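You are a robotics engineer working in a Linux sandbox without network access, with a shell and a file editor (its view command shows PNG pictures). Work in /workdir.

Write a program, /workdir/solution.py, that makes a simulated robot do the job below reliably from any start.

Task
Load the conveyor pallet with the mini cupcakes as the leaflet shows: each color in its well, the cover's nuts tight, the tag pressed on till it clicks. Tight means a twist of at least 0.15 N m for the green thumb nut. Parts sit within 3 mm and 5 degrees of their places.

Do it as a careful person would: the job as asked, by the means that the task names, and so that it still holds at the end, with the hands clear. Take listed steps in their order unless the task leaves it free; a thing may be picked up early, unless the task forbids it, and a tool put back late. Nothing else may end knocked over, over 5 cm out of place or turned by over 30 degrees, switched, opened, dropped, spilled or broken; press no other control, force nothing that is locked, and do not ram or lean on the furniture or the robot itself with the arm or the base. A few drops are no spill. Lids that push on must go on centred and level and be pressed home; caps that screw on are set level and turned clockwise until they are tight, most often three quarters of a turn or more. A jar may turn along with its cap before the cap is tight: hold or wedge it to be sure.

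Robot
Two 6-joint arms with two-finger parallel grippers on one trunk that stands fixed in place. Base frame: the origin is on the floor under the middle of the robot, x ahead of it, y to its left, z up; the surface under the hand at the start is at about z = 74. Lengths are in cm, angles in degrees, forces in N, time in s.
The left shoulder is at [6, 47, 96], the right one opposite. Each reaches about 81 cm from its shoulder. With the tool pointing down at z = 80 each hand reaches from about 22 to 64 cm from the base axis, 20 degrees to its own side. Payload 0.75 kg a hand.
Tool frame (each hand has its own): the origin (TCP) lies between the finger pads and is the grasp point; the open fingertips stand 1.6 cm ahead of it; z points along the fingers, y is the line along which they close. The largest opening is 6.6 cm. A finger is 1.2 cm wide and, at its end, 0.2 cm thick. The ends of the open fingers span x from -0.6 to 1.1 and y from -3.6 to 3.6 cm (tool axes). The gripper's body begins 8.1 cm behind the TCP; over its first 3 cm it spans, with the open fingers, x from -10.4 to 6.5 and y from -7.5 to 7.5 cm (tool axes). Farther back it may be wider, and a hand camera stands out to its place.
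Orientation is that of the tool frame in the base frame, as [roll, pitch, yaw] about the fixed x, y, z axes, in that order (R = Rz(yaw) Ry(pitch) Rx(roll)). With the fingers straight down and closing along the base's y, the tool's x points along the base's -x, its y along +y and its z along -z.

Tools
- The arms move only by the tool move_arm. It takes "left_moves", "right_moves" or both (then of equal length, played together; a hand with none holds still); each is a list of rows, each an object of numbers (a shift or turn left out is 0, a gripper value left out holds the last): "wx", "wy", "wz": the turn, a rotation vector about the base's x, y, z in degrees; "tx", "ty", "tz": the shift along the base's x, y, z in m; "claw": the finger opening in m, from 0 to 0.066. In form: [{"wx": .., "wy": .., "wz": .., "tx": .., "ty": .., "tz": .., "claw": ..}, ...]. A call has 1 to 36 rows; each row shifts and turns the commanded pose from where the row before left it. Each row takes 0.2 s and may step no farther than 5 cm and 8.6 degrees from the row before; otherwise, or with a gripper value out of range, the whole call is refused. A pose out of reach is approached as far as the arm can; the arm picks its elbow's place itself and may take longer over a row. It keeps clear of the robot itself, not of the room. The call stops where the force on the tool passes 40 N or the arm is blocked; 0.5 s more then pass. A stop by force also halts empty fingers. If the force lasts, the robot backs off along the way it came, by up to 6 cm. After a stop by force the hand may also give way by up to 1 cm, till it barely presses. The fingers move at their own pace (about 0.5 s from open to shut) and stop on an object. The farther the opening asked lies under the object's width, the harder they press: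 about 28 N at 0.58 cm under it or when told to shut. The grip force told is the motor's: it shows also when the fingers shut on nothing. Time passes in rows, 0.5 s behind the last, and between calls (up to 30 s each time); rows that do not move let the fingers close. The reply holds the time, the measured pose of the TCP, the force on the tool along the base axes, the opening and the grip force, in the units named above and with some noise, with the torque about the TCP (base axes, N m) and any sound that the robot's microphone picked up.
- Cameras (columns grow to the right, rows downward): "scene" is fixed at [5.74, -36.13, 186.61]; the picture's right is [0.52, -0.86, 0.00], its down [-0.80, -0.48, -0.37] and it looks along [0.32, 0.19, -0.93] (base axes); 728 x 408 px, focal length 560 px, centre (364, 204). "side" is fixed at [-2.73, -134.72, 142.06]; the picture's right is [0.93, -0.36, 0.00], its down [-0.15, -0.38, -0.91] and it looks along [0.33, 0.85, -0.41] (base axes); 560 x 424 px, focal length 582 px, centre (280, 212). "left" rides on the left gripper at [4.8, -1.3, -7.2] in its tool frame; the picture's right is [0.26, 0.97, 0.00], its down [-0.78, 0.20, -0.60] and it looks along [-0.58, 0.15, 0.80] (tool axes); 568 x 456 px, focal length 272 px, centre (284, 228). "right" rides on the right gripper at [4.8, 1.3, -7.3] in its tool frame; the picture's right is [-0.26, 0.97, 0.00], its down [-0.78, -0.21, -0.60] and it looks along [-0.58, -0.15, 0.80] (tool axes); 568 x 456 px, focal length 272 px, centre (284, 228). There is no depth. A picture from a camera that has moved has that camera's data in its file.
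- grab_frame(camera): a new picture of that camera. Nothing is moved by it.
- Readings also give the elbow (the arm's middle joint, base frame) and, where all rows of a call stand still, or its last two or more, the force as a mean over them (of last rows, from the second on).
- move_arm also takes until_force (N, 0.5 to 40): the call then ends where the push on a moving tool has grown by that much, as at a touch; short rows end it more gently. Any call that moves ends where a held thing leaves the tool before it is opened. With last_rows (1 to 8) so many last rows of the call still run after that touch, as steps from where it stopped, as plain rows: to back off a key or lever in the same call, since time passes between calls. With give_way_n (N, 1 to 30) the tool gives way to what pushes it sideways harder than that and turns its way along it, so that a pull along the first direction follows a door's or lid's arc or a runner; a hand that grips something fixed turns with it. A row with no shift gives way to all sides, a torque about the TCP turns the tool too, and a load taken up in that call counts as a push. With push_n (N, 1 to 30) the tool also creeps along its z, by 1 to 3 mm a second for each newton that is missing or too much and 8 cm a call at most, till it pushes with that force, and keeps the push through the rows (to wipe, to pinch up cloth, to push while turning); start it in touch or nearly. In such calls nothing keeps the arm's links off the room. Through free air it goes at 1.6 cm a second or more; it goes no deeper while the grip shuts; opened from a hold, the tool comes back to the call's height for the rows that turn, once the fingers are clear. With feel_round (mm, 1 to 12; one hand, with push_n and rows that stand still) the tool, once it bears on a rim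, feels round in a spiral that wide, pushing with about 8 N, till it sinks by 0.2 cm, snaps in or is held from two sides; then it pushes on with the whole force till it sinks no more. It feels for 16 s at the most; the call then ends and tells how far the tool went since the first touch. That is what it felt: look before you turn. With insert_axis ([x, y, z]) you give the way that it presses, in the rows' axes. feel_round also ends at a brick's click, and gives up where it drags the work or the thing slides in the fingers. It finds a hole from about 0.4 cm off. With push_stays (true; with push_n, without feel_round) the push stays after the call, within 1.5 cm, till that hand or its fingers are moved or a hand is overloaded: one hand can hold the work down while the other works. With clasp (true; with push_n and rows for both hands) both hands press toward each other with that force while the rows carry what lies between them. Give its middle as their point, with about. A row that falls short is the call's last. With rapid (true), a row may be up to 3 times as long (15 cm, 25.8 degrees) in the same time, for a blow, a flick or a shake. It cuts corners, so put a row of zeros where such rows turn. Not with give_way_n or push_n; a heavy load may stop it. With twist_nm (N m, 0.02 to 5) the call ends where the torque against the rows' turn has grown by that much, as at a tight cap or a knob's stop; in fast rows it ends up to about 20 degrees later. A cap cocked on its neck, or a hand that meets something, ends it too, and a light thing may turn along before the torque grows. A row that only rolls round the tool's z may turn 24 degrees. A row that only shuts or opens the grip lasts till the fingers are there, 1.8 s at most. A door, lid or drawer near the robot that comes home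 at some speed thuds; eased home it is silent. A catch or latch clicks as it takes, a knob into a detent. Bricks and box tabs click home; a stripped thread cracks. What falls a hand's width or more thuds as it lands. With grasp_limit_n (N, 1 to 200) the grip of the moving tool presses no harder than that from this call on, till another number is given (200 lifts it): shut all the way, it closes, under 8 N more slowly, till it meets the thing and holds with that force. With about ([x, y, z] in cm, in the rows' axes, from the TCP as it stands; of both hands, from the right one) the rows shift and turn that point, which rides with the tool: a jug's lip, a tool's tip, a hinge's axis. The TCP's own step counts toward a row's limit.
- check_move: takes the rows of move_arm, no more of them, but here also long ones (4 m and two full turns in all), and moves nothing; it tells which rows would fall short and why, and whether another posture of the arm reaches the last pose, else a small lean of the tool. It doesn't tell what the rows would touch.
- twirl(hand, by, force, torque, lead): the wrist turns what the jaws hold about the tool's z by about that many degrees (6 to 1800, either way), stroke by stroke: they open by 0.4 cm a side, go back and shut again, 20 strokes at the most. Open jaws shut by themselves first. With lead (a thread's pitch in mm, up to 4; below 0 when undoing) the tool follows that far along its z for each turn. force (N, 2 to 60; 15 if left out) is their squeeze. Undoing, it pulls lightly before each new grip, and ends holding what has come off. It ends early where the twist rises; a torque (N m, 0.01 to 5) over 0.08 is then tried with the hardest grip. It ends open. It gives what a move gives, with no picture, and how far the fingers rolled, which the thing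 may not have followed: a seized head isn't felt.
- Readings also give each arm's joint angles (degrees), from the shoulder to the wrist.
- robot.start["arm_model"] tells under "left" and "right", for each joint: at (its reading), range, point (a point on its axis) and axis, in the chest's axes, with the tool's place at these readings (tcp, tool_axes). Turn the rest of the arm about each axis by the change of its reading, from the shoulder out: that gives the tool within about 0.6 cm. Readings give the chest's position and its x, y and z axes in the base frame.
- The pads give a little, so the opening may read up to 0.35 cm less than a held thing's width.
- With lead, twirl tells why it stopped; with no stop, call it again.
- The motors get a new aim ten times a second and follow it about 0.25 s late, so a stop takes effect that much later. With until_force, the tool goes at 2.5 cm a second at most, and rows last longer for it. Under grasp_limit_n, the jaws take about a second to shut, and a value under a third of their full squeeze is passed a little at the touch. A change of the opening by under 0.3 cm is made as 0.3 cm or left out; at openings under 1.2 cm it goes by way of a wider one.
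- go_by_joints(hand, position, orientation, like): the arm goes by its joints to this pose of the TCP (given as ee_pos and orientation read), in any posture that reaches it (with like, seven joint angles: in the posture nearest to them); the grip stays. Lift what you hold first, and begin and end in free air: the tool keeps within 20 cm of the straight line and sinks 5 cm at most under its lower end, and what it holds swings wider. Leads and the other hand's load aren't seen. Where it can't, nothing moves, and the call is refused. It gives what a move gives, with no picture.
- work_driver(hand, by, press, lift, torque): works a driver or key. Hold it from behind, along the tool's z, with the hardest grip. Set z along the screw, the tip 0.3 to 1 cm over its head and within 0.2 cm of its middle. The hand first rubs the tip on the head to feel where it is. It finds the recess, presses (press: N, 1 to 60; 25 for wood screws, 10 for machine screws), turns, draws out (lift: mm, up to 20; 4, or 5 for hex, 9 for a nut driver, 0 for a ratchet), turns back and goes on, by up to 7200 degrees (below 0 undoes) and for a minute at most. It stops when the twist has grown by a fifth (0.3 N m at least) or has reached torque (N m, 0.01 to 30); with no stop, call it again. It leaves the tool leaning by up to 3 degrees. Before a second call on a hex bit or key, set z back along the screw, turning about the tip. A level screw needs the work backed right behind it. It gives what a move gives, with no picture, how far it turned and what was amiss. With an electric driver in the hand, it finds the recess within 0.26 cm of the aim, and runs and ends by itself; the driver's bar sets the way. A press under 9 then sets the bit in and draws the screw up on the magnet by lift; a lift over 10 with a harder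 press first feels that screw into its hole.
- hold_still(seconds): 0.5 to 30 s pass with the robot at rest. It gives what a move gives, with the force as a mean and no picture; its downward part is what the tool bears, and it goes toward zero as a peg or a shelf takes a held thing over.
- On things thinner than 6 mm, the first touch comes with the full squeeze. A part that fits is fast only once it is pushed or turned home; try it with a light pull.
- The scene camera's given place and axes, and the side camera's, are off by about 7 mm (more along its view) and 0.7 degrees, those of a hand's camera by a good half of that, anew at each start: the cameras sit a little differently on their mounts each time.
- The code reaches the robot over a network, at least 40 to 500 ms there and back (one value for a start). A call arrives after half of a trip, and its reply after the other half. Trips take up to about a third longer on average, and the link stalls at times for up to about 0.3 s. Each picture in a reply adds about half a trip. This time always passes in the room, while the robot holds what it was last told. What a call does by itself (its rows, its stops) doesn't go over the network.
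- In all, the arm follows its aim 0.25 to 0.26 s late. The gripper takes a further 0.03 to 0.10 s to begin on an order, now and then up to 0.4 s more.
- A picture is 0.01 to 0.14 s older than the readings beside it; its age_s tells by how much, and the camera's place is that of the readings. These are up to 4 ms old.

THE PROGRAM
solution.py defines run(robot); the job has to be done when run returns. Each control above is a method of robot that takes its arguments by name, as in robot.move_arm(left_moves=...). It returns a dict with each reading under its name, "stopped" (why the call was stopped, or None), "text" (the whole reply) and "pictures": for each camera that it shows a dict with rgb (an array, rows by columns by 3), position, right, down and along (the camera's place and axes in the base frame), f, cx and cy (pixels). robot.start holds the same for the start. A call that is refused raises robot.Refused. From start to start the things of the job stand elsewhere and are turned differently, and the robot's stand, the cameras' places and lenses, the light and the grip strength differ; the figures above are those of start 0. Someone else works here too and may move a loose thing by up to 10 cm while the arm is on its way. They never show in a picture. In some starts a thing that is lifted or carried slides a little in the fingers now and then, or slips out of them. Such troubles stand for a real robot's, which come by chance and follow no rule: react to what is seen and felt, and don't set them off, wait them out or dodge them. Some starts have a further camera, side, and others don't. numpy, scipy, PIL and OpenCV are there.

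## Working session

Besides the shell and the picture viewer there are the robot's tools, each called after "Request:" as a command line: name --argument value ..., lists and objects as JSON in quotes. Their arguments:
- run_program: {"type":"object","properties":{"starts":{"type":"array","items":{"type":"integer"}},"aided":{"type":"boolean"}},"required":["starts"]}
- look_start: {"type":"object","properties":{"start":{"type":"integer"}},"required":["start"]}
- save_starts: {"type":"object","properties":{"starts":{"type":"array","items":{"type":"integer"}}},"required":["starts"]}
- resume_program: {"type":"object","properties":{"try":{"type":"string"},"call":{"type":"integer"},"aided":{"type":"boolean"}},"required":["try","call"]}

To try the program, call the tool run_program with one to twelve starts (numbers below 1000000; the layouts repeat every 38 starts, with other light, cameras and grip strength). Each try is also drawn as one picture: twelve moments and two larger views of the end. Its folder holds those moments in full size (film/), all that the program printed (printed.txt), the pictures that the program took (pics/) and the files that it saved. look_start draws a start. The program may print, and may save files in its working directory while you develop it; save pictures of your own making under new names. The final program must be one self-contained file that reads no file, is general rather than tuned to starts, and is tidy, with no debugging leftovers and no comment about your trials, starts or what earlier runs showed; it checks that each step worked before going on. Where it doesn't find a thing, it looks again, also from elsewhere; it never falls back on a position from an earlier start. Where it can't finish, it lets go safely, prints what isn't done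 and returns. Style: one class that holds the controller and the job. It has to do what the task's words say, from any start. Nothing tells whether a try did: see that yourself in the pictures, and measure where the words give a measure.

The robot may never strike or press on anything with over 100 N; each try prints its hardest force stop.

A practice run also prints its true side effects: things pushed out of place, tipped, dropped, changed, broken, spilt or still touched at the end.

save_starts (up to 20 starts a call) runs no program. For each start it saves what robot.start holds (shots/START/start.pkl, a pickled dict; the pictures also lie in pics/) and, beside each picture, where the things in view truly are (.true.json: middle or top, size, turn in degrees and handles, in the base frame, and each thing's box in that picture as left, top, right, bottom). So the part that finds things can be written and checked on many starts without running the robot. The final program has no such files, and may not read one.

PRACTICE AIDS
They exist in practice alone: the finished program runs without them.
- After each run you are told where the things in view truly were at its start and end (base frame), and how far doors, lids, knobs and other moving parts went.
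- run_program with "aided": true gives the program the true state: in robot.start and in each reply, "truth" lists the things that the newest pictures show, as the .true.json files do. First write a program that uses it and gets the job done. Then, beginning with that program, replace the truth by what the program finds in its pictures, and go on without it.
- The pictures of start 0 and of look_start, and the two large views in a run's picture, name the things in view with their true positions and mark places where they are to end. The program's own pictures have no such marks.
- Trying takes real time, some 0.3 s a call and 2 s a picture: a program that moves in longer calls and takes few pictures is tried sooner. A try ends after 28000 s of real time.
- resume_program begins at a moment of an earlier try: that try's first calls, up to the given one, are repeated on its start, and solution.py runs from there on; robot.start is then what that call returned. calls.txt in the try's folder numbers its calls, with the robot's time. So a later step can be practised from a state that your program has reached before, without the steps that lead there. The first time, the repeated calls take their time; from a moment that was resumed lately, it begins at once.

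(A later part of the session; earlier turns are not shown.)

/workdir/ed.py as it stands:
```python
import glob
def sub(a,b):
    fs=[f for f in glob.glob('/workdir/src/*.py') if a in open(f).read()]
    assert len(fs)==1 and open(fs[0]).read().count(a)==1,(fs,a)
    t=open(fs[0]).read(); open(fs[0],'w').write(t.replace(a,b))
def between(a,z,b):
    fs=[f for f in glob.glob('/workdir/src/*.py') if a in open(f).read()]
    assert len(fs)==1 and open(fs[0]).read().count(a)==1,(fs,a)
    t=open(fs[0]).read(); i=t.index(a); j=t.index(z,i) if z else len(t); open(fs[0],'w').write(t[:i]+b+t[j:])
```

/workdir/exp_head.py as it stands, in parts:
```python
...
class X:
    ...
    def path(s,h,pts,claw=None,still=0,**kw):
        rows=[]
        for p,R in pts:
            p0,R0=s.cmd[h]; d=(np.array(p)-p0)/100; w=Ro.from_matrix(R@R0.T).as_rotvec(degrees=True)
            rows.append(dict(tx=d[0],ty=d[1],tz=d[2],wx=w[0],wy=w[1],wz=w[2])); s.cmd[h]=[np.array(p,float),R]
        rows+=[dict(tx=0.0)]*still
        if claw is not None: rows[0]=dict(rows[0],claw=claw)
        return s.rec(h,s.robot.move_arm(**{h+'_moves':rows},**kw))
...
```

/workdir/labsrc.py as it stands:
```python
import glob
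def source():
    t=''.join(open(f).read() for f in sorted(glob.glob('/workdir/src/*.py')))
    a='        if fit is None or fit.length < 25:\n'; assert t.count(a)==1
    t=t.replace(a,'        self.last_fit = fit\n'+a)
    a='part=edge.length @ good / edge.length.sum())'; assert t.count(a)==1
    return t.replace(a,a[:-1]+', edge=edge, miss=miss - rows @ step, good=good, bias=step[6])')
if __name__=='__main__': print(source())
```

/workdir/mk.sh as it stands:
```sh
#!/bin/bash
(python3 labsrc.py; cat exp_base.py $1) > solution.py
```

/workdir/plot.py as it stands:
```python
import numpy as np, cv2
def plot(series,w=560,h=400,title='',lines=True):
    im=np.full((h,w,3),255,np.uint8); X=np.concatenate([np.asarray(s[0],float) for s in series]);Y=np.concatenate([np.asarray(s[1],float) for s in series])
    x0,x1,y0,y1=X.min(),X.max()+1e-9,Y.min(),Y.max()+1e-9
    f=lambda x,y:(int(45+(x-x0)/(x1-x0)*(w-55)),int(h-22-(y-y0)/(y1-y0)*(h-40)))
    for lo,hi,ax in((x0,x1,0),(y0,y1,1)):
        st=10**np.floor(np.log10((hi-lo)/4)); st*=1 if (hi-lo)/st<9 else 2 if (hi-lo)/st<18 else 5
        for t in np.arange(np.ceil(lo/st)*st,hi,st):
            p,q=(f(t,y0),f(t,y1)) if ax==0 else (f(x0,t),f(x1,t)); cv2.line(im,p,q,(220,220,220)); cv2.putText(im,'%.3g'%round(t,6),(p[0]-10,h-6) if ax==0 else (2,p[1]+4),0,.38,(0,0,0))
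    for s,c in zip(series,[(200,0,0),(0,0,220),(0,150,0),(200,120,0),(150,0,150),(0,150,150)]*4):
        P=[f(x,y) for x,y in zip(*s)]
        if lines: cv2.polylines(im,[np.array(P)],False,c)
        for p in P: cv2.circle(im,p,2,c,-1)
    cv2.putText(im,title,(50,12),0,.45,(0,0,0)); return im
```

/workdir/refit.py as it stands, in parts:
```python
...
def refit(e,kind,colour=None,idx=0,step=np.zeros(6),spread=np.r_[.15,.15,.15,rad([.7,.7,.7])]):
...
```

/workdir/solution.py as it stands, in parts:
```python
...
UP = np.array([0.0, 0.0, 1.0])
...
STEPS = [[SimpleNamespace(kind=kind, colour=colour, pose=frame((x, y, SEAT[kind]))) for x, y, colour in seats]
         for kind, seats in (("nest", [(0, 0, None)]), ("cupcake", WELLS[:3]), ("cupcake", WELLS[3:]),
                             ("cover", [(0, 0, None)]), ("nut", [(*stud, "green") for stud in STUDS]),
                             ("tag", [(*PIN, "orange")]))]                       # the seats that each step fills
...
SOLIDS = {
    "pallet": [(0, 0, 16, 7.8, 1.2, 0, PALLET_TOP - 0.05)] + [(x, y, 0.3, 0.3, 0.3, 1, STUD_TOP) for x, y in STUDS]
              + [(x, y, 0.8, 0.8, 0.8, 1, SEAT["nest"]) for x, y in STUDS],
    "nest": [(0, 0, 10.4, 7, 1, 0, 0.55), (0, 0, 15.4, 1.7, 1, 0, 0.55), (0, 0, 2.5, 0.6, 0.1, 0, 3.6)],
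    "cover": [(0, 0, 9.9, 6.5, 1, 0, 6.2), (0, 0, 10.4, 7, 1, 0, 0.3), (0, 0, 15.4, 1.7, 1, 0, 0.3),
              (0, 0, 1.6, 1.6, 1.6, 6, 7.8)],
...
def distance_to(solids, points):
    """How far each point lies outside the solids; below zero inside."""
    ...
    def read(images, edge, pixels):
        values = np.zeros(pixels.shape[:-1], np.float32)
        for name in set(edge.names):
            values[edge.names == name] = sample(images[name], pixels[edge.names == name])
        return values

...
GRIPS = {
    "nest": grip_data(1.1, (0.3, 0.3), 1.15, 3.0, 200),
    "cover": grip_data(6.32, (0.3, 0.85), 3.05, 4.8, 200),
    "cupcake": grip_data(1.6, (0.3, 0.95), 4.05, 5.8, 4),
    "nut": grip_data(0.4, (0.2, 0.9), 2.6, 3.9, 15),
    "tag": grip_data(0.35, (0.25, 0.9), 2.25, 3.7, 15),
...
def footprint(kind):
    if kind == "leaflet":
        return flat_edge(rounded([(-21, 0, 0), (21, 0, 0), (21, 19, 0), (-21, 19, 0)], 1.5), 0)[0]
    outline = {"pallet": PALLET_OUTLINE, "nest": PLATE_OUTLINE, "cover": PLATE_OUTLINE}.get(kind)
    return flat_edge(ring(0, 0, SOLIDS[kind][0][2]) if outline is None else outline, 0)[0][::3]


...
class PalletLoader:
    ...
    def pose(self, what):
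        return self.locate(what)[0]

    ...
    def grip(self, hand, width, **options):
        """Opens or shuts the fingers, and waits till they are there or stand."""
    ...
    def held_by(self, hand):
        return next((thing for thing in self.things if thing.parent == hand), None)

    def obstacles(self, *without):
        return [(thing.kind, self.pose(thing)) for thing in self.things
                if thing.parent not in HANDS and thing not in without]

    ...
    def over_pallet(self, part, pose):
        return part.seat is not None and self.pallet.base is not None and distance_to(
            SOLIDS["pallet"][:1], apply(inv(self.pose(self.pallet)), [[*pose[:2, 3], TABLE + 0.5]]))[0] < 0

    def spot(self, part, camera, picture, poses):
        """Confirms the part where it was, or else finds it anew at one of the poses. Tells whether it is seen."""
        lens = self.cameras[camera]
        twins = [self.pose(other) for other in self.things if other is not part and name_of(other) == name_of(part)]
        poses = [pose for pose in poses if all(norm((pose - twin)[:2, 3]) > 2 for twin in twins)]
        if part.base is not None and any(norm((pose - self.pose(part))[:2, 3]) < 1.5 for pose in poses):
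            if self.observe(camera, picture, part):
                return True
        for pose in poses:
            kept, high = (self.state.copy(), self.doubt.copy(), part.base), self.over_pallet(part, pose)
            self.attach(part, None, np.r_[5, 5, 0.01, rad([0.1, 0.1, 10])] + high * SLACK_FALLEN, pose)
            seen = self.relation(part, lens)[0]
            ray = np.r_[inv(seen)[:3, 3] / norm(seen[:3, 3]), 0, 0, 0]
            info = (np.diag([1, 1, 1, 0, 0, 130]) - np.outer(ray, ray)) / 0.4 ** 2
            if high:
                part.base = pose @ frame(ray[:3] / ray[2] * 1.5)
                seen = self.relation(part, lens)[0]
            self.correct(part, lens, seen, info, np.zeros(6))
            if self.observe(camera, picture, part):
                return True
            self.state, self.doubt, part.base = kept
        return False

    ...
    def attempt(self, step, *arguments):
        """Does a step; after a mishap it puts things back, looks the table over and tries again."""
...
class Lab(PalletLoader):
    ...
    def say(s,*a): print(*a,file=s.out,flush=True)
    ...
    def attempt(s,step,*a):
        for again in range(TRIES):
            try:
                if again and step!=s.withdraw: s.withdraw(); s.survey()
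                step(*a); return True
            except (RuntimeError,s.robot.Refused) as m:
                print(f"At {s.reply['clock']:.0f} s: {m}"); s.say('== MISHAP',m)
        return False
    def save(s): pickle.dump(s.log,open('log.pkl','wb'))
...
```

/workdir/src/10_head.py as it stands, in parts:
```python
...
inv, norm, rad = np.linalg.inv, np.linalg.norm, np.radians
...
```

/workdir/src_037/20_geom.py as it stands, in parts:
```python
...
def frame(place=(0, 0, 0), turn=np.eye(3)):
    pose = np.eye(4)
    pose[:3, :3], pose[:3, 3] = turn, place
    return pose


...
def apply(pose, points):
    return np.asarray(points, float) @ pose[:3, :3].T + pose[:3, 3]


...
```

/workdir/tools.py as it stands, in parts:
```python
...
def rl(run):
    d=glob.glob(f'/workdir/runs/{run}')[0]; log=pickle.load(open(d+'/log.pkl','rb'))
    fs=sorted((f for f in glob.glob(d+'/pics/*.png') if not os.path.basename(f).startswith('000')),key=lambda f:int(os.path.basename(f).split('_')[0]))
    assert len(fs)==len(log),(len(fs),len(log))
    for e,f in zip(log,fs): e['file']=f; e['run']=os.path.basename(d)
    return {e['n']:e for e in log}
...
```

View /workdir/v/a.png

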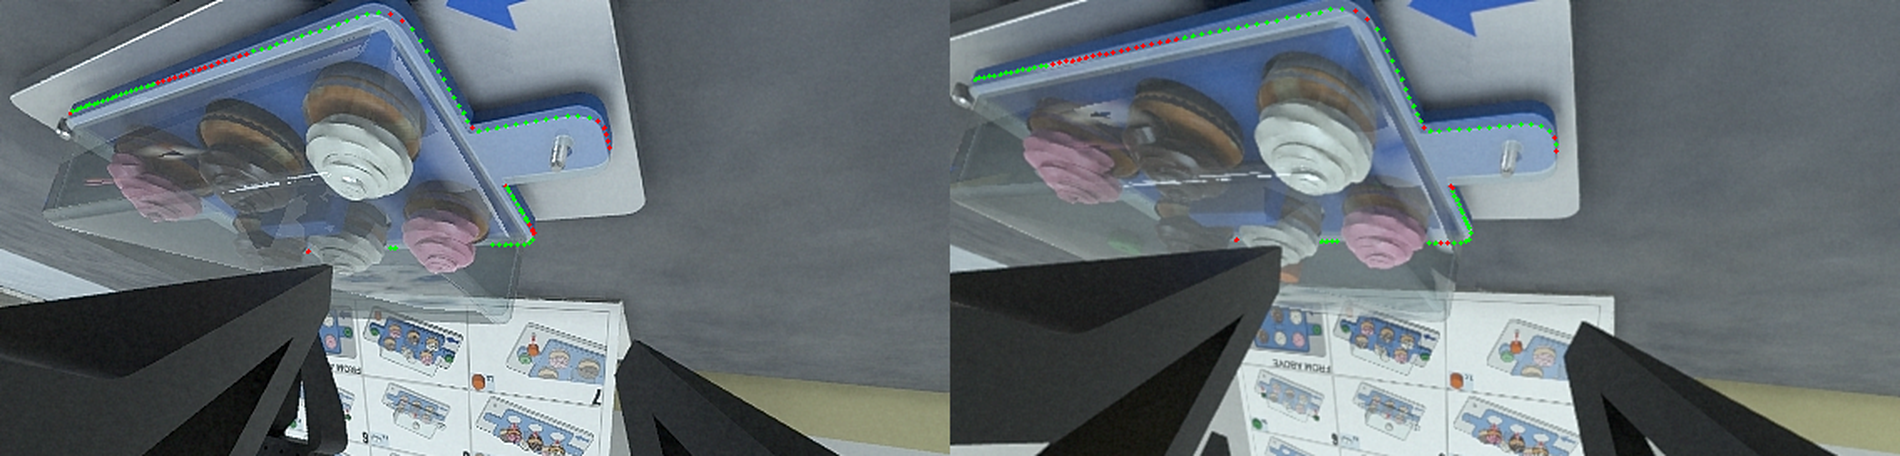

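```bash
cd /workdir && cat > cv4.py <<'EOF'
import refit as R, tools
from tools import *
base=tools.tint
def variant(a,k,med):
    def f(rgb,name):
        if name!='pale': return base(rgb,name)
        r,g,b=np.moveaxis(np.asarray(rgb,np.float32),-1,0); l=r+g+b+45; bl=(b-r)/l
        return (np.clip(a-k*(bl-(np.median(bl) if med else 0)),0,1)*np.sqrt(l/810)).astype(np.float32)
    return f
V={'old':variant(9,0,0),'A':variant(2,8,0),'B':variant(2.1,10,1),'C':variant(2,8,1),'D':variant(1.6,7,1)}
res={k:[] for k in V}
for d in sorted(sum((glob.glob('runs/'+a) for a in sys.argv[1:]),[])):
    if not os.path.exists(d+'/log.pkl'): continue
    try: L=rl(os.path.basename(d))
    except AssertionError: continue
    for e in L.values():
        if e['tag'].split('<')[0] not in('sits','check_seat') or not any(f[0]=='cover' for f in e['fits']): continue
        T={a['name']:a for a in e['truth'] or []}
        if 'clear cover' not in T: continue
        z=T['clear cover']['centre'][2]
        P=[t[2] for t in e['things'] if t[0]=='pallet'][0]; S=P@frame((0,0,2.6))
        e['things']=[(k,c,S if k=='cover' else p) for k,c,p in e['things']]; line=''
        for k,f in V.items():
            tools.tint=f; g=R.refit(e,'cover',spread=np.r_[.1,.1,.32,rad([.5,1.53,.57])])
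            off=norm(apply(inv(S)@e['eye']@g.pose,[(13.7,0,0),(-13.7,0,0)])-[(13.7,0,0),(-13.7,0,0)],axis=1).max()
            res[k].append((z,g.part,off,g.surprise)); line+=' | %s %.2f %.2f s%2.0f'%(k,g.part,off,g.surprise)
        if z>80.6: print(e['run'],e['n'],e['cam'],z,line)
        e['pic'].pop('rgb')
for k,r in res.items():
    r=np.array(r); s=r[r[:,0]<80.65]; print(k,len(s),'part',np.percentile(s[:,1],[0,5,20,50]),'off',np.percentile(s[:,2],[50,90,100]),'surprise',s[:,3].max())
EOF
(python3 cv4.py "040*" > v/o0.txt & python3 cv4.py "03[4569]*" > v/o1.txt; wait); cat v/o0.txt v/o1.txt
```

```text
040_start2018 118 right 81.2  | old 0.87 0.12 s 0 | A 0.97 1.51 s33 | B 0.99 1.52 s34 | C 0.99 1.51 s34 | D 0.99 1.52 s34
040_start2018 119 left 81.2  | old 0.90 0.24 s 1 | A 0.99 1.37 s34 | B 0.99 1.39 s36 | C 0.98 1.38 s35 | D 0.99 1.39 s36
040_start2101 137 right 81.2  | old 0.80 0.29 s 4 | A 0.83 0.37 s12 | B 0.86 0.39 s13 | C 0.87 0.41 s13 | D 0.87 0.43 s13
040_start2101 138 left 81.2  | old 0.85 0.95 s20 | A 0.86 0.94 s18 | B 0.88 0.97 s19 | C 0.87 0.95 s19 | D 0.88 0.98 s20
040_start2101 141 left 81.2  | old 0.84 0.96 s20 | A 0.89 0.98 s19 | B 0.87 0.99 s20 | C 0.87 0.97 s19 | D 0.87 1.01 s20
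040_start2101 142 right 81.2  | old 0.91 0.60 s11 | A 0.81 0.44 s 5 | B 0.73 0.35 s 9 | C 0.80 0.48 s 7 | D 0.69 0.29 s10
040_start2107 126 right 81.2  | old 0.97 0.79 s 9 | A 0.97 0.63 s 7 | B 0.96 0.64 s 7 | C 0.96 0.64 s 7 | D 0.97 0.68 s 7
040_start2107 127 left 81.2  | old 0.73 1.04 s13 | A 0.96 1.21 s15 | B 0.95 1.22 s16 | C 0.96 1.21 s15 | D 0.96 1.23 s16
040_start2107 130 left 81.2  | old 0.85 1.07 s15 | A 0.98 1.18 s15 | B 0.97 1.19 s15 | C 0.98 1.18 s15 | D 0.97 1.19 s15
040_start2107 131 right 81.2  | old 0.92 0.70 s 8 | A 0.94 0.54 s 9 | B 0.94 0.54 s 9 | C 0.94 0.55 s 9 | D 0.97 0.57 s 9
040_start2113 144 right 81.2  | old 0.69 0.27 s 6 | A 0.80 0.22 s 5 | B 0.81 0.19 s 8 | C 0.81 0.20 s 6 | D 0.81 0.20 s 9
040_start2113 145 left 81.2  | old 0.78 1.16 s19 | A 0.84 0.91 s17 | B 0.86 0.97 s19 | C 0.85 0.93 s17 | D 0.86 0.97 s19
040_start2113 148 left 81.2  | old 0.83 1.28 s21 | A 0.86 0.98 s20 | B 0.84 1.00 s19 | C 0.86 0.98 s19 | D 0.85 1.05 s21
040_start2113 149 right 81.2  | old 0.75 0.21 s 3 | A 0.79 0.22 s 3 | B 0.78 0.20 s 4 | C 0.78 0.21 s 3 | D 0.78 0.20 s 4
040_start2119 144 right 81.2  | old 0.97 1.37 s15 | A 0.96 1.31 s11 | B 0.96 1.30 s11 | C 0.96 1.30 s11 | D 0.96 1.33 s12
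040_start2119 145 left 81.2  | old 0.97 1.30 s13 | A 1.00 1.34 s13 | B 1.00 1.34 s13 | C 1.00 1.35 s13 | D 1.00 1.34 s13
040_start2119 148 left 81.2  | old 0.94 1.29 s13 | A 1.00 1.33 s13 | B 1.00 1.34 s13 | C 1.00 1.35 s13 | D 1.00 1.33 s13
040_start2119 149 right 81.2  | old 0.91 1.67 s17 | A 0.96 1.29 s11 | B 0.98 1.31 s11 | C 0.98 1.29 s11 | D 0.98 1.33 s12
040_start2125 151 right 81.2  | old 0.76 1.14 s19 | A 0.68 0.40 s15 | B 0.67 0.39 s14 | C 0.68 0.45 s13 | D 0.68 0.44 s15
040_start2125 152 left 81.2  | old 0.72 1.34 s27 | A 0.81 0.90 s19 | B 0.81 0.90 s19 | C 0.81 0.90 s19 | D 0.81 0.89 s19
040_start2125 156 left 81.2  | old 0.73 1.41 s26 | A 0.84 0.87 s20 | B 0.84 0.88 s20 | C 0.84 0.87 s20 | D 0.84 0.88 s20
040_start2125 157 right 81.2  | old 0.78 0.30 s 5 | A 0.76 0.32 s 6 | B 0.77 0.33 s 6 | C 0.79 0.30 s 5 | D 0.78 0.32 s 6
040_start2131 144 right 81.2  | old 0.81 0.82 s29 | A 0.69 0.45 s15 | B 0.73 0.47 s19 | C 0.69 0.44 s16 | D 0.69 0.42 s17
040_start2131 145 left 81.2  | old 0.41 0.91 s 6 | A 0.80 0.95 s22 | B 0.78 0.98 s23 | C 0.80 0.96 s22 | D 0.77 0.97 s23
old 12 part [0.88 0.88 0.92 0.96] off [0.16 0.34 0.46] surprise 3.115037473854232
A 12 part [0.9  0.9  0.94 0.96] off [0.12 0.22 0.26] surprise 2.682877931597471
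B 12 part [0.77 0.79 0.84 0.92] off [0.19 0.38 0.58] surprise 7.200893736905346
C 12 part [0.9  0.92 0.95 0.96] off [0.11 0.16 0.22] surprise 1.91409109801638
D 12 part [0.86 0.86 0.89 0.92] off [0.23 0.34 0.35] surprise 5.156461865331607
old 48 part [0.75 0.8  0.88 0.94] off [0.3  0.58 0.68] surprise 7.664424700840405
A 48 part [0.75 0.91 0.93 0.96] off [0.11 0.15 0.35] surprise 5.053081756896147
B 48 part [0.74 0.79 0.87 0.96] off [0.12 0.37 0.5 ] surprise 8.145509732710098
C 48 part [0.75 0.92 0.94 0.96] off [0.11 0.15 0.4 ] surprise 6.341201591494171
D 48 part [0.68 0.77 0.88 0.96] off [0.15 0.32 0.42] surprise 5.789625761242027
```

```bash
cd /workdir && python3 - <<'EOF'
from ed import *
sub('''    def spot(self, part, camera, picture, poses):''','''    def propped(self, part, pose):
        """Whether a part that is seen at this pose must have fallen onto something."""
        under = [apply(inv(pose) @ place, footprint(kind)) + 0.2 * UP for kind, place in self.obstacles(part)]
        return self.over_pallet(part, pose) or part in (self.nest, self.cover) and any(
            distance_to(SOLIDS[part.kind], points).min() < -0.1 for points in under)

    def spot(self, part, camera, picture, poses):''')
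sub('''part.base), self.over_pallet(part, pose)''','''part.base), self.propped(part, pose)''')
EOF
cat > e13.py <<'EOF'
class Lab2(Lab):
    forced=set(); KINDS=('nest',)
    def follow(s,paths,free=False,**o):
        h=list(paths)[0]; p=s.held_by(h)
        if p and p.kind in s.KINDS and p.kind not in s.forced and 'travel' in s.where2():
            s.forced.add(p.kind); r=np.random.default_rng(int(s.reply['clock']*100)); ps=paths[h]
            d=np.array([norm((q-ps[0])[:2,3]) for q in ps]); k=int(np.argmax(d>=d[-1]*r.uniform(.2,.85)))
            super().follow({h:ps[:k+1]},free,**o); s.say('== DROP',s.pose(p)[:3,3]); s.grip(h,GRIPS[p.kind].opening)
            raise RuntimeError('TEST drop')
        return super().follow(paths,free,**o)
    def where2(s):
        f=sys._getframe(1); n=[]
        while f: n.append(f.f_code.co_name); f=f.f_back
        return n
def run(robot):
    s=Lab2(robot)
    try:
        if s.attempt(s.get_ready): print(all(s.attempt(s.fill, step) for step in STEPS[:1] for _ in step))
        s.attempt(s.withdraw)
    finally: s.save()
EOF
bash mk.sh e13.py; python3 -c "import ast;ast.parse(open('solution.py').read())"
```

```text
(no output)
```

Request:
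run_program --starts '[2010,2203,2207,2211,2215,2219,2223,2227,2231,2235]' --aided true

```text
start 2010: the program ran to its end; ended at 479 s after 255 calls; force stops 0; side effects: none; picture: runs/041_start2010/film.png
truly, at the start (base frame, cm): conveyor pallet middle [59.9, -3.0, 75.9], turned -88.0 degrees; nest plate middle [51.3, -44.9, 75.8], turned -165.0 degrees; pink mini cupcake middle [42.8, -14.8, 76.7], turned 90.0 degrees; white mini cupcake middle [40.6, 22.7, 76.7], turned -70.0 degrees; brown mini cupcake middle [42.7, 0.3, 76.7], turned 10.0 degrees; white mini cupcake middle [39.9, -7.8, 76.7], turned 58.0 degrees; brown mini cupcake middle [40.5, 10.5, 76.7], turned -24.0 degrees; pink mini cupcake middle [40.4, -22.0, 76.7], turned 118.0 degrees; clear cover middle [60.4, 37.4, 77.9], turned 170.0 degrees; green thumb nut middle [63.6, 17.8, 74.8], turned -170.0 degrees; green thumb nut middle [48.8, 16.2, 74.8], turned -178.0 degrees; orange tag middle [33.1, 0.8, 74.9], turned 55.0 degrees
truly, at the end (base frame, cm): conveyor pallet middle [48.4, -3.0, 75.9], turned -89.0 degrees; nest plate middle [48.4, -3.0, 77.8], turned -89.0 degrees; pink mini cupcake middle [57.7, -28.5, 76.7], turned 63.0 degrees; white mini cupcake middle [45.2, 30.6, 76.7], turned -69.0 degrees; brown mini cupcake middle [49.3, -26.9, 76.7], turned -5.0 degrees; white mini cupcake middle [35.7, -31.5, 76.7], turned 39.0 degrees; brown mini cupcake middle [53.5, 24.2, 76.7], turned -8.0 degrees; pink mini cupcake middle [35.6, -12.3, 76.7], turned 133.0 degrees; clear cover middle [60.4, 37.4, 77.9], turned 170.0 degrees; green thumb nut middle [63.6, 17.8, 74.8], turned -170.0 degrees; green thumb nut middle [48.8, 16.2, 74.8], turned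 -178.0 degrees; orange tag middle [33.1, 0.8, 74.9], turned 55.0 degrees
At 350 s: TEST drop
True

start 2203: the program ran to its end; ended at 285 s after 164 calls; force stops 0; side effects: none; picture: runs/041_start2203/film.png
truly, at the start (base frame, cm): conveyor pallet middle [46.5, -13.5, 75.9], turned -90.0 degrees; nest plate middle [42.8, -52.1, 75.8], turned -5.0 degrees; pink mini cupcake middle [25.7, -28.6, 76.7], turned 39.0 degrees; white mini cupcake middle [29.7, 6.5, 76.7], turned -101.0 degrees; brown mini cupcake middle [30.1, -9.9, 76.7], turned 10.0 degrees; white mini cupcake middle [28.6, -18.4, 76.7], turned 68.0 degrees; brown mini cupcake middle [30.8, -1.3, 76.7], turned -47.0 degrees; pink mini cupcake middle [35.5, -34.5, 76.7], turned -158.0 degrees; clear cover middle [49.5, 22.0, 77.9], turned 4.0 degrees; green thumb nut middle [48.0, 8.2, 74.8], turned -109.0 degrees; green thumb nut middle [43.1, 7.9, 74.8], turned -178.0 degrees; orange tag middle [59.9, -18.8, 74.9], turned -4.0 degrees
truly, at the end (base frame, cm): conveyor pallet middle [43.5, -5.7, 75.9], turned -88.0 degrees; nest plate middle [43.6, -5.6, 77.8], turned 92.0 degrees; pink mini cupcake middle [25.7, -28.6, 76.7], turned 39.0 degrees; white mini cupcake middle [29.7, 6.5, 76.7], turned -101.0 degrees; brown mini cupcake middle [30.1, -9.9, 76.7], turned 10.0 degrees; white mini cupcake middle [28.6, -18.4, 76.7], turned 68.0 degrees; brown mini cupcake middle [30.8, -1.3, 76.7], turned -47.0 degrees; pink mini cupcake middle [35.2, -34.4, 76.7], turned -161.0 degrees; clear cover middle [49.5, 22.0, 77.9], turned 4.0 degrees; green thumb nut middle [23.8, -4.1, 74.8], turned -96.0 degrees; green thumb nut middle [28.2, 15.6, 74.8], turned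 168.0 degrees; orange tag middle [59.9, -18.8, 74.9], turned -4.0 degrees
At 208 s: TEST drop
True

start 2207: the program ran to its end; ended at 301 s after 177 calls; force stops 0; side effects: none; picture: runs/041_start2207/film.png
truly, at the start (base frame, cm): conveyor pallet middle [53.1, 1.1, 75.9], turned -86.0 degrees; nest plate middle [51.1, -39.9, 75.8], turned 2.0 degrees; pink mini cupcake middle [31.1, -7.7, 76.7], turned 57.0 degrees; white mini cupcake middle [29.4, 11.7, 76.7], turned -94.0 degrees; brown mini cupcake middle [34.8, 3.0, 76.7], turned 0.0 degrees; white mini cupcake middle [29.7, 21.0, 76.7], turned 90.0 degrees; brown mini cupcake middle [37.2, 10.4, 76.7], turned -27.0 degrees; pink mini cupcake middle [49.1, -26.6, 76.7], turned 93.0 degrees; clear cover middle [46.8, 42.5, 77.9], turned -108.0 degrees; green thumb nut middle [35.4, 22.2, 74.8], turned 122.0 degrees; green thumb nut middle [52.2, 22.6, 74.8], turned 93.0 degrees; orange tag middle [61.0, -20.7, 74.9], turned -154.0 degrees
truly, at the end (base frame, cm): conveyor pallet middle [42.9, -0.5, 75.9], turned -86.0 degrees; nest plate middle [42.9, -0.4, 77.8], turned 94.0 degrees; pink mini cupcake middle [31.1, -7.7, 76.7], turned 57.0 degrees; white mini cupcake middle [29.4, 11.7, 76.7], turned -94.0 degrees; brown mini cupcake middle [29.8, -20.3, 76.7], turned -14.0 degrees; white mini cupcake middle [29.7, 21.0, 76.7], turned 90.0 degrees; brown mini cupcake middle [30.8, 30.8, 76.7], turned -11.0 degrees; pink mini cupcake middle [49.1, -26.6, 76.7], turned 93.0 degrees; clear cover middle [46.8, 42.5, 77.9], turned -108.0 degrees; green thumb nut middle [35.4, 22.2, 74.8], turned 122.0 degrees; green thumb nut middle [52.2, 22.6, 74.8], turned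 93.0 degrees; orange tag middle [61.0, -20.7, 74.9], turned -154.0 degrees
At 217 s: TEST drop
True

start 2211: the program ran to its end; ended at 275 s after 146 calls; force stops 0; side effects: none; picture: runs/041_start2211/film.png
truly, at the start (base frame, cm): conveyor pallet middle [42.3, -7.8, 75.9], turned -91.0 degrees; nest plate middle [41.0, -51.0, 75.8], turned -68.0 degrees; pink mini cupcake middle [23.6, -5.9, 76.7], turned 102.0 degrees; white mini cupcake middle [26.7, 4.7, 76.7], turned 28.0 degrees; brown mini cupcake middle [26.8, -21.9, 76.7], turned 79.0 degrees; white mini cupcake middle [25.2, -14.0, 76.7], turned -66.0 degrees; brown mini cupcake middle [36.5, 13.8, 76.7], turned 110.0 degrees; pink mini cupcake middle [41.8, -28.8, 76.7], turned 156.0 degrees; clear cover middle [43.3, 33.4, 77.9], turned 14.0 degrees; green thumb nut middle [43.2, 17.4, 74.8], turned -159.0 degrees; green thumb nut middle [53.9, 9.3, 74.8], turned -78.0 degrees; orange tag middle [55.1, -8.6, 74.9], turned 70.0 degrees
truly, at the end (base frame, cm): conveyor pallet middle [39.4, -2.8, 75.9], turned -88.0 degrees; nest plate middle [39.5, -2.7, 77.8], turned 92.0 degrees; pink mini cupcake middle [23.6, -5.9, 76.7], turned 102.0 degrees; white mini cupcake middle [26.7, 4.7, 76.7], turned 28.0 degrees; brown mini cupcake middle [26.8, -21.9, 76.7], turned 79.0 degrees; white mini cupcake middle [25.2, -14.0, 76.7], turned -66.0 degrees; brown mini cupcake middle [27.2, 20.0, 76.7], turned 111.0 degrees; pink mini cupcake middle [41.8, -28.8, 76.7], turned 156.0 degrees; clear cover middle [43.3, 33.4, 77.9], turned 14.0 degrees; green thumb nut middle [43.2, 17.4, 74.8], turned -159.0 degrees; green thumb nut middle [53.9, 9.3, 74.8], turned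 -78.0 degrees; orange tag middle [55.1, -8.6, 74.9], turned 70.0 degrees
At 189 s: TEST drop
True

start 2215: the program ran to its end; ended at 773 s after 418 calls; force stops 0; side effects: pallet cake0 broken; picture: runs/041_start2215/film.png
truly, at the start (base frame, cm): conveyor pallet middle [50.1, 3.7, 75.9], turned -88.0 degrees; nest plate middle [39.0, -39.1, 75.8], turned 40.0 degrees; pink mini cupcake middle [41.9, -17.7, 76.7], turned 99.0 degrees; white mini cupcake middle [29.2, 20.8, 76.7], turned -57.0 degrees; brown mini cupcake middle [37.3, 3.3, 76.7], turned -7.0 degrees; white mini cupcake middle [35.5, -6.3, 76.7], turned 65.0 degrees; brown mini cupcake middle [25.0, 2.7, 76.7], turned 153.0 degrees; pink mini cupcake middle [28.5, -14.5, 76.7], turned 152.0 degrees; clear cover middle [54.3, 42.5, 77.9], turned -22.0 degrees; green thumb nut middle [36.1, 15.5, 74.8], turned 86.0 degrees; green thumb nut middle [46.6, 25.6, 74.8], turned -1.0 degrees; orange tag middle [48.3, -20.3, 74.9], turned -127.0 degrees
truly, at the end (base frame, cm): conveyor pallet middle [39.9, 2.3, 75.9], turned -89.0 degrees; nest plate middle [39.0, -18.9, 78.6], turned 64.0 degrees; pink mini cupcake middle [41.9, -8.2, 77.1], turned 112.0 degrees; white mini cupcake middle [30.0, 13.0, 76.7], turned -60.0 degrees; brown mini cupcake middle [36.7, 28.0, 76.7], turned 22.0 degrees; white mini cupcake middle [26.0, -6.8, 76.7], turned 49.0 degrees; brown mini cupcake middle [25.0, 2.7, 76.7], turned 153.0 degrees; pink mini cupcake middle [28.5, -14.5, 76.7], turned 152.0 degrees; clear cover middle [54.3, 42.5, 77.9], turned -22.0 degrees; green thumb nut middle [25.2, 11.9, 74.8], turned 101.0 degrees; green thumb nut middle [46.6, 25.6, 74.8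], turned -1.0 degrees; orange tag middle [48.3, -20.3, 74.9], turned -127.0 degrees
At 278 s: TEST drop
At 369 s: the nest doesn't go on
At 458 s: the right hand doesn't get to its place
At 601 s: the nest doesn't go on
At 745 s: the nest doesn't go on
False

start 2219: the program ran to its end; ended at 374 s after 200 calls; force stops 0; side effects: none; picture: runs/041_start2219/film.png
truly, at the start (base frame, cm): conveyor pallet middle [50.3, -7.7, 75.9], turned -92.0 degrees; nest plate middle [47.0, -43.0, 75.8], turned -2.0 degrees; pink mini cupcake middle [30.5, -19.7, 76.7], turned 80.0 degrees; white mini cupcake middle [33.9, 10.6, 76.7], turned 12.0 degrees; brown mini cupcake middle [30.2, -5.1, 76.7], turned -173.0 degrees; white mini cupcake middle [36.5, -12.4, 76.7], turned 51.0 degrees; brown mini cupcake middle [33.0, 2.4, 76.7], turned -3.0 degrees; pink mini cupcake middle [41.7, -30.6, 76.7], turned 49.0 degrees; clear cover middle [41.6, 32.5, 77.9], turned 106.0 degrees; green thumb nut middle [50.8, 12.2, 74.8], turned 48.0 degrees; green thumb nut middle [62.6, -5.0, 74.8], turned -58.0 degrees; orange tag middle [62.3, -15.5, 74.9], turned 6.0 degrees; cupcake pallet leaflet middle [77.0, -8.1, 87.3], turned -89.0 degrees
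truly, at the end (base frame, cm): conveyor pallet middle [46.2, -5.1, 75.9], turned -91.0 degrees; nest plate middle [46.2, -5.0, 77.8], turned 89.0 degrees; pink mini cupcake middle [30.5, -19.7, 76.7], turned 80.0 degrees; white mini cupcake middle [33.9, 10.6, 76.7], turned 12.0 degrees; brown mini cupcake middle [30.2, -5.1, 76.7], turned -173.0 degrees; white mini cupcake middle [31.1, -30.6, 76.7], turned 35.0 degrees; brown mini cupcake middle [33.0, 2.4, 76.7], turned -3.0 degrees; pink mini cupcake middle [41.7, -30.6, 76.7], turned 49.0 degrees; clear cover middle [41.6, 32.5, 77.9], turned 106.0 degrees; green thumb nut middle [57.5, 29.7, 74.8], turned 78.0 degrees; green thumb nut middle [57.0, -30.1, 74.8], turned -43.0 degrees; orange tag middle [62.3, -15.5, 74.9], turned 6.0 degrees
At 279 s: TEST drop
True

start 2223: the program ran to its end; ended at 257 s after 147 calls; force stops 0; side effects: none; picture: runs/041_start2223/film.png
truly, at the start (base frame, cm): conveyor pallet middle [48.5, -3.3, 75.9], turned -83.0 degrees; nest plate middle [48.5, -42.9, 75.8], turned 161.0 degrees; pink mini cupcake middle [29.5, -15.9, 76.7], turned -168.0 degrees; white mini cupcake middle [42.6, 18.8, 76.7], turned -176.0 degrees; brown mini cupcake middle [33.7, -26.1, 76.7], turned 101.0 degrees; white mini cupcake middle [27.0, -7.8, 76.7], turned 19.0 degrees; brown mini cupcake middle [32.4, 4.7, 76.7], turned -33.0 degrees; pink mini cupcake middle [41.2, -26.6, 76.7], turned 5.0 degrees; clear cover middle [40.3, 32.9, 77.9], turned -2.0 degrees; green thumb nut middle [24.8, 1.4, 74.8], turned 92.0 degrees; green thumb nut middle [52.6, 17.7, 74.8], turned 115.0 degrees; orange tag middle [50.8, -25.8, 74.9], turned -55.0 degrees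; cupcake pallet leaflet middle [73.7, -1.1, 87.3], turned -84.0 degrees
truly, at the end (base frame, cm): conveyor pallet middle [41.2, -1.9, 75.9], turned -83.0 degrees; nest plate middle [41.2, -2.0, 77.8], turned -83.0 degrees; pink mini cupcake middle [29.5, -15.9, 76.7], turned -168.0 degrees; white mini cupcake middle [42.6, 18.8, 76.7], turned -176.0 degrees; brown mini cupcake middle [33.7, -26.1, 76.7], turned 101.0 degrees; white mini cupcake middle [27.0, -7.8, 76.7], turned 19.0 degrees; brown mini cupcake middle [26.7, -33.1, 76.7], turned -63.0 degrees; pink mini cupcake middle [40.6, -29.0, 76.7], turned -22.0 degrees; clear cover middle [40.3, 32.9, 77.9], turned -2.0 degrees; green thumb nut middle [24.8, 1.4, 74.8], turned 92.0 degrees; green thumb nut middle [52.6, 17.7, 74.8], turned 115.0 degrees; orange tag middle [50.8, -25.8, 74.9], turned -55.0 degrees
At 176 s: TEST drop
True

start 2227: the program ran to its end; ended at 394 s after 200 calls; force stops 0; side effects: none; picture: runs/041_start2227/film.png
truly, at the start (base frame, cm): conveyor pallet middle [51.5, -8.5, 75.9], turned -90.0 degrees; nest plate middle [40.6, -49.7, 75.8], turned -116.0 degrees; pink mini cupcake middle [44.8, -28.8, 76.7], turned 5.0 degrees; white mini cupcake middle [35.8, 12.1, 76.7], turned -141.0 degrees; brown mini cupcake middle [33.9, -11.0, 76.7], turned 12.0 degrees; white mini cupcake middle [38.1, -26.5, 76.7], turned -175.0 degrees; brown mini cupcake middle [33.1, 4.1, 76.7], turned -33.0 degrees; pink mini cupcake middle [29.6, -27.0, 76.7], turned 177.0 degrees; clear cover middle [47.2, 26.0, 77.9], turned -4.0 degrees; green thumb nut middle [42.4, 12.0, 74.8], turned 50.0 degrees; green thumb nut middle [63.3, 11.5, 74.8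], turned 101.0 degrees; orange tag middle [31.6, -20.9, 74.9], turned -176.0 degrees
truly, at the end (base frame, cm): conveyor pallet middle [45.9, -5.9, 75.9], turned -89.0 degrees; nest plate middle [46.0, -5.9, 77.8], turned 91.0 degrees; pink mini cupcake middle [44.8, -28.8, 76.7], turned 5.0 degrees; white mini cupcake middle [28.6, 14.9, 76.7], turned -156.0 degrees; brown mini cupcake middle [33.9, -11.0, 76.7], turned 12.0 degrees; white mini cupcake middle [38.1, -26.5, 76.7], turned -175.0 degrees; brown mini cupcake middle [33.1, 4.1, 76.7], turned -33.0 degrees; pink mini cupcake middle [29.6, -27.0, 76.7], turned 177.0 degrees; clear cover middle [47.2, 26.0, 77.9], turned -4.0 degrees; green thumb nut middle [27.9, -4.0, 74.8], turned 35.0 degrees; green thumb nut middle [63.3, 11.5, 74.8], turned 101.0 degrees; orange tag middle [31.6, -20.9, 74.9], turned -176.0 degrees
At 247 s: TEST drop
True

start 2231: the program ran to its end; ended at 342 s after 187 calls; force stops 0; side effects: none; picture: runs/041_start2231/film.png
truly, at the start (base frame, cm): conveyor pallet middle [51.5, 1.5, 75.9], turned -90.0 degrees; nest plate middle [45.2, -39.5, 75.8], turned 26.0 degrees; pink mini cupcake middle [34.6, -10.1, 76.7], turned 97.0 degrees; white mini cupcake middle [30.8, 16.8, 76.7], turned -77.0 degrees; brown mini cupcake middle [38.5, 16.7, 76.7], turned 101.0 degrees; white mini cupcake middle [32.5, 5.2, 76.7], turned 61.0 degrees; brown mini cupcake middle [58.4, 28.9, 76.7], turned -88.0 degrees; pink mini cupcake middle [39.3, -21.0, 76.7], turned -156.0 degrees; clear cover middle [39.3, 41.5, 77.9], turned -101.0 degrees; green thumb nut middle [63.6, 15.2, 74.8], turned -82.0 degrees; green thumb nut middle [59.1, 21.7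, 74.8], turned -19.0 degrees; orange tag middle [63.6, 7.4, 74.9], turned -168.0 degrees
truly, at the end (base frame, cm): conveyor pallet middle [42.7, 1.5, 75.9], turned -90.0 degrees; nest plate middle [42.8, 1.5, 77.8], turned 90.0 degrees; pink mini cupcake middle [58.1, 47.2, 76.7], turned 156.0 degrees; white mini cupcake middle [30.8, 16.8, 76.7], turned -77.0 degrees; brown mini cupcake middle [47.4, 24.5, 76.7], turned 116.0 degrees; white mini cupcake middle [53.5, 38.0, 76.7], turned 106.0 degrees; brown mini cupcake middle [58.4, 28.9, 76.7], turned -88.0 degrees; pink mini cupcake middle [37.1, -19.5, 76.7], turned -173.0 degrees; clear cover middle [39.3, 41.5, 77.9], turned -101.0 degrees; green thumb nut middle [63.6, 15.2, 74.8], turned -82.0 degrees; green thumb nut middle [59.1, 21.7, 74.8], turned -19.0 degrees; orange tag middle [63.6, 7.4, 74.9], turned -168.0 degrees
At 258 s: TEST drop
True

start 2235: the program ran to its end; ended at 383 s after 238 calls; force stops 0; side effects: none; picture: runs/041_start2235/film.png
truly, at the start (base frame, cm): conveyor pallet middle [55.3, -19.3, 75.9], turned -90.0 degrees; nest plate middle [51.5, -51.9, 75.8], turned -2.0 degrees; pink mini cupcake middle [30.5, -29.4, 76.7], turned 84.0 degrees; white mini cupcake middle [56.4, 7.3, 76.7], turned -36.0 degrees; brown mini cupcake middle [40.0, -4.6, 76.7], turned -2.0 degrees; white mini cupcake middle [31.9, -10.4, 76.7], turned 4.0 degrees; brown mini cupcake middle [44.3, 9.5, 76.7], turned 119.0 degrees; pink mini cupcake middle [42.7, -39.0, 76.7], turned 174.0 degrees; clear cover middle [53.6, 26.3, 77.9], turned 6.0 degrees; green thumb nut middle [28.9, -4.2, 74.8], turned -95.0 degrees; green thumb nut middle [59.8, 0.7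, 74.8], turned 167.0 degrees; orange tag middle [42.4, -26.4, 74.9], turned 54.0 degrees; cupcake pallet leaflet middle [77.2, -19.3, 87.3], turned -98.0 degrees
truly, at the end (base frame, cm): conveyor pallet middle [42.0, -10.7, 75.9], turned -89.0 degrees; nest plate middle [42.0, -10.6, 77.8], turned 92.0 degrees; pink mini cupcake middle [30.5, -29.4, 76.7], turned 84.0 degrees; white mini cupcake middle [56.4, 7.3, 76.7], turned -36.0 degrees; brown mini cupcake middle [32.6, -39.3, 76.7], turned -32.0 degrees; white mini cupcake middle [29.7, -48.4, 76.7], turned -56.0 degrees; brown mini cupcake middle [29.8, 9.8, 76.7], turned 102.0 degrees; pink mini cupcake middle [42.7, -39.0, 76.7], turned 174.0 degrees; clear cover middle [53.6, 26.3, 77.9], turned 6.0 degrees; green thumb nut middle [28.9, -4.2, 74.8], turned -95.0 degrees; green thumb nut middle [46.7, 12.1, 74.8], turned -162.0 degrees; orange tag middle [28.4, -20.8, 74.9], turned 70.0 degrees
At 309 s: TEST drop
True
```

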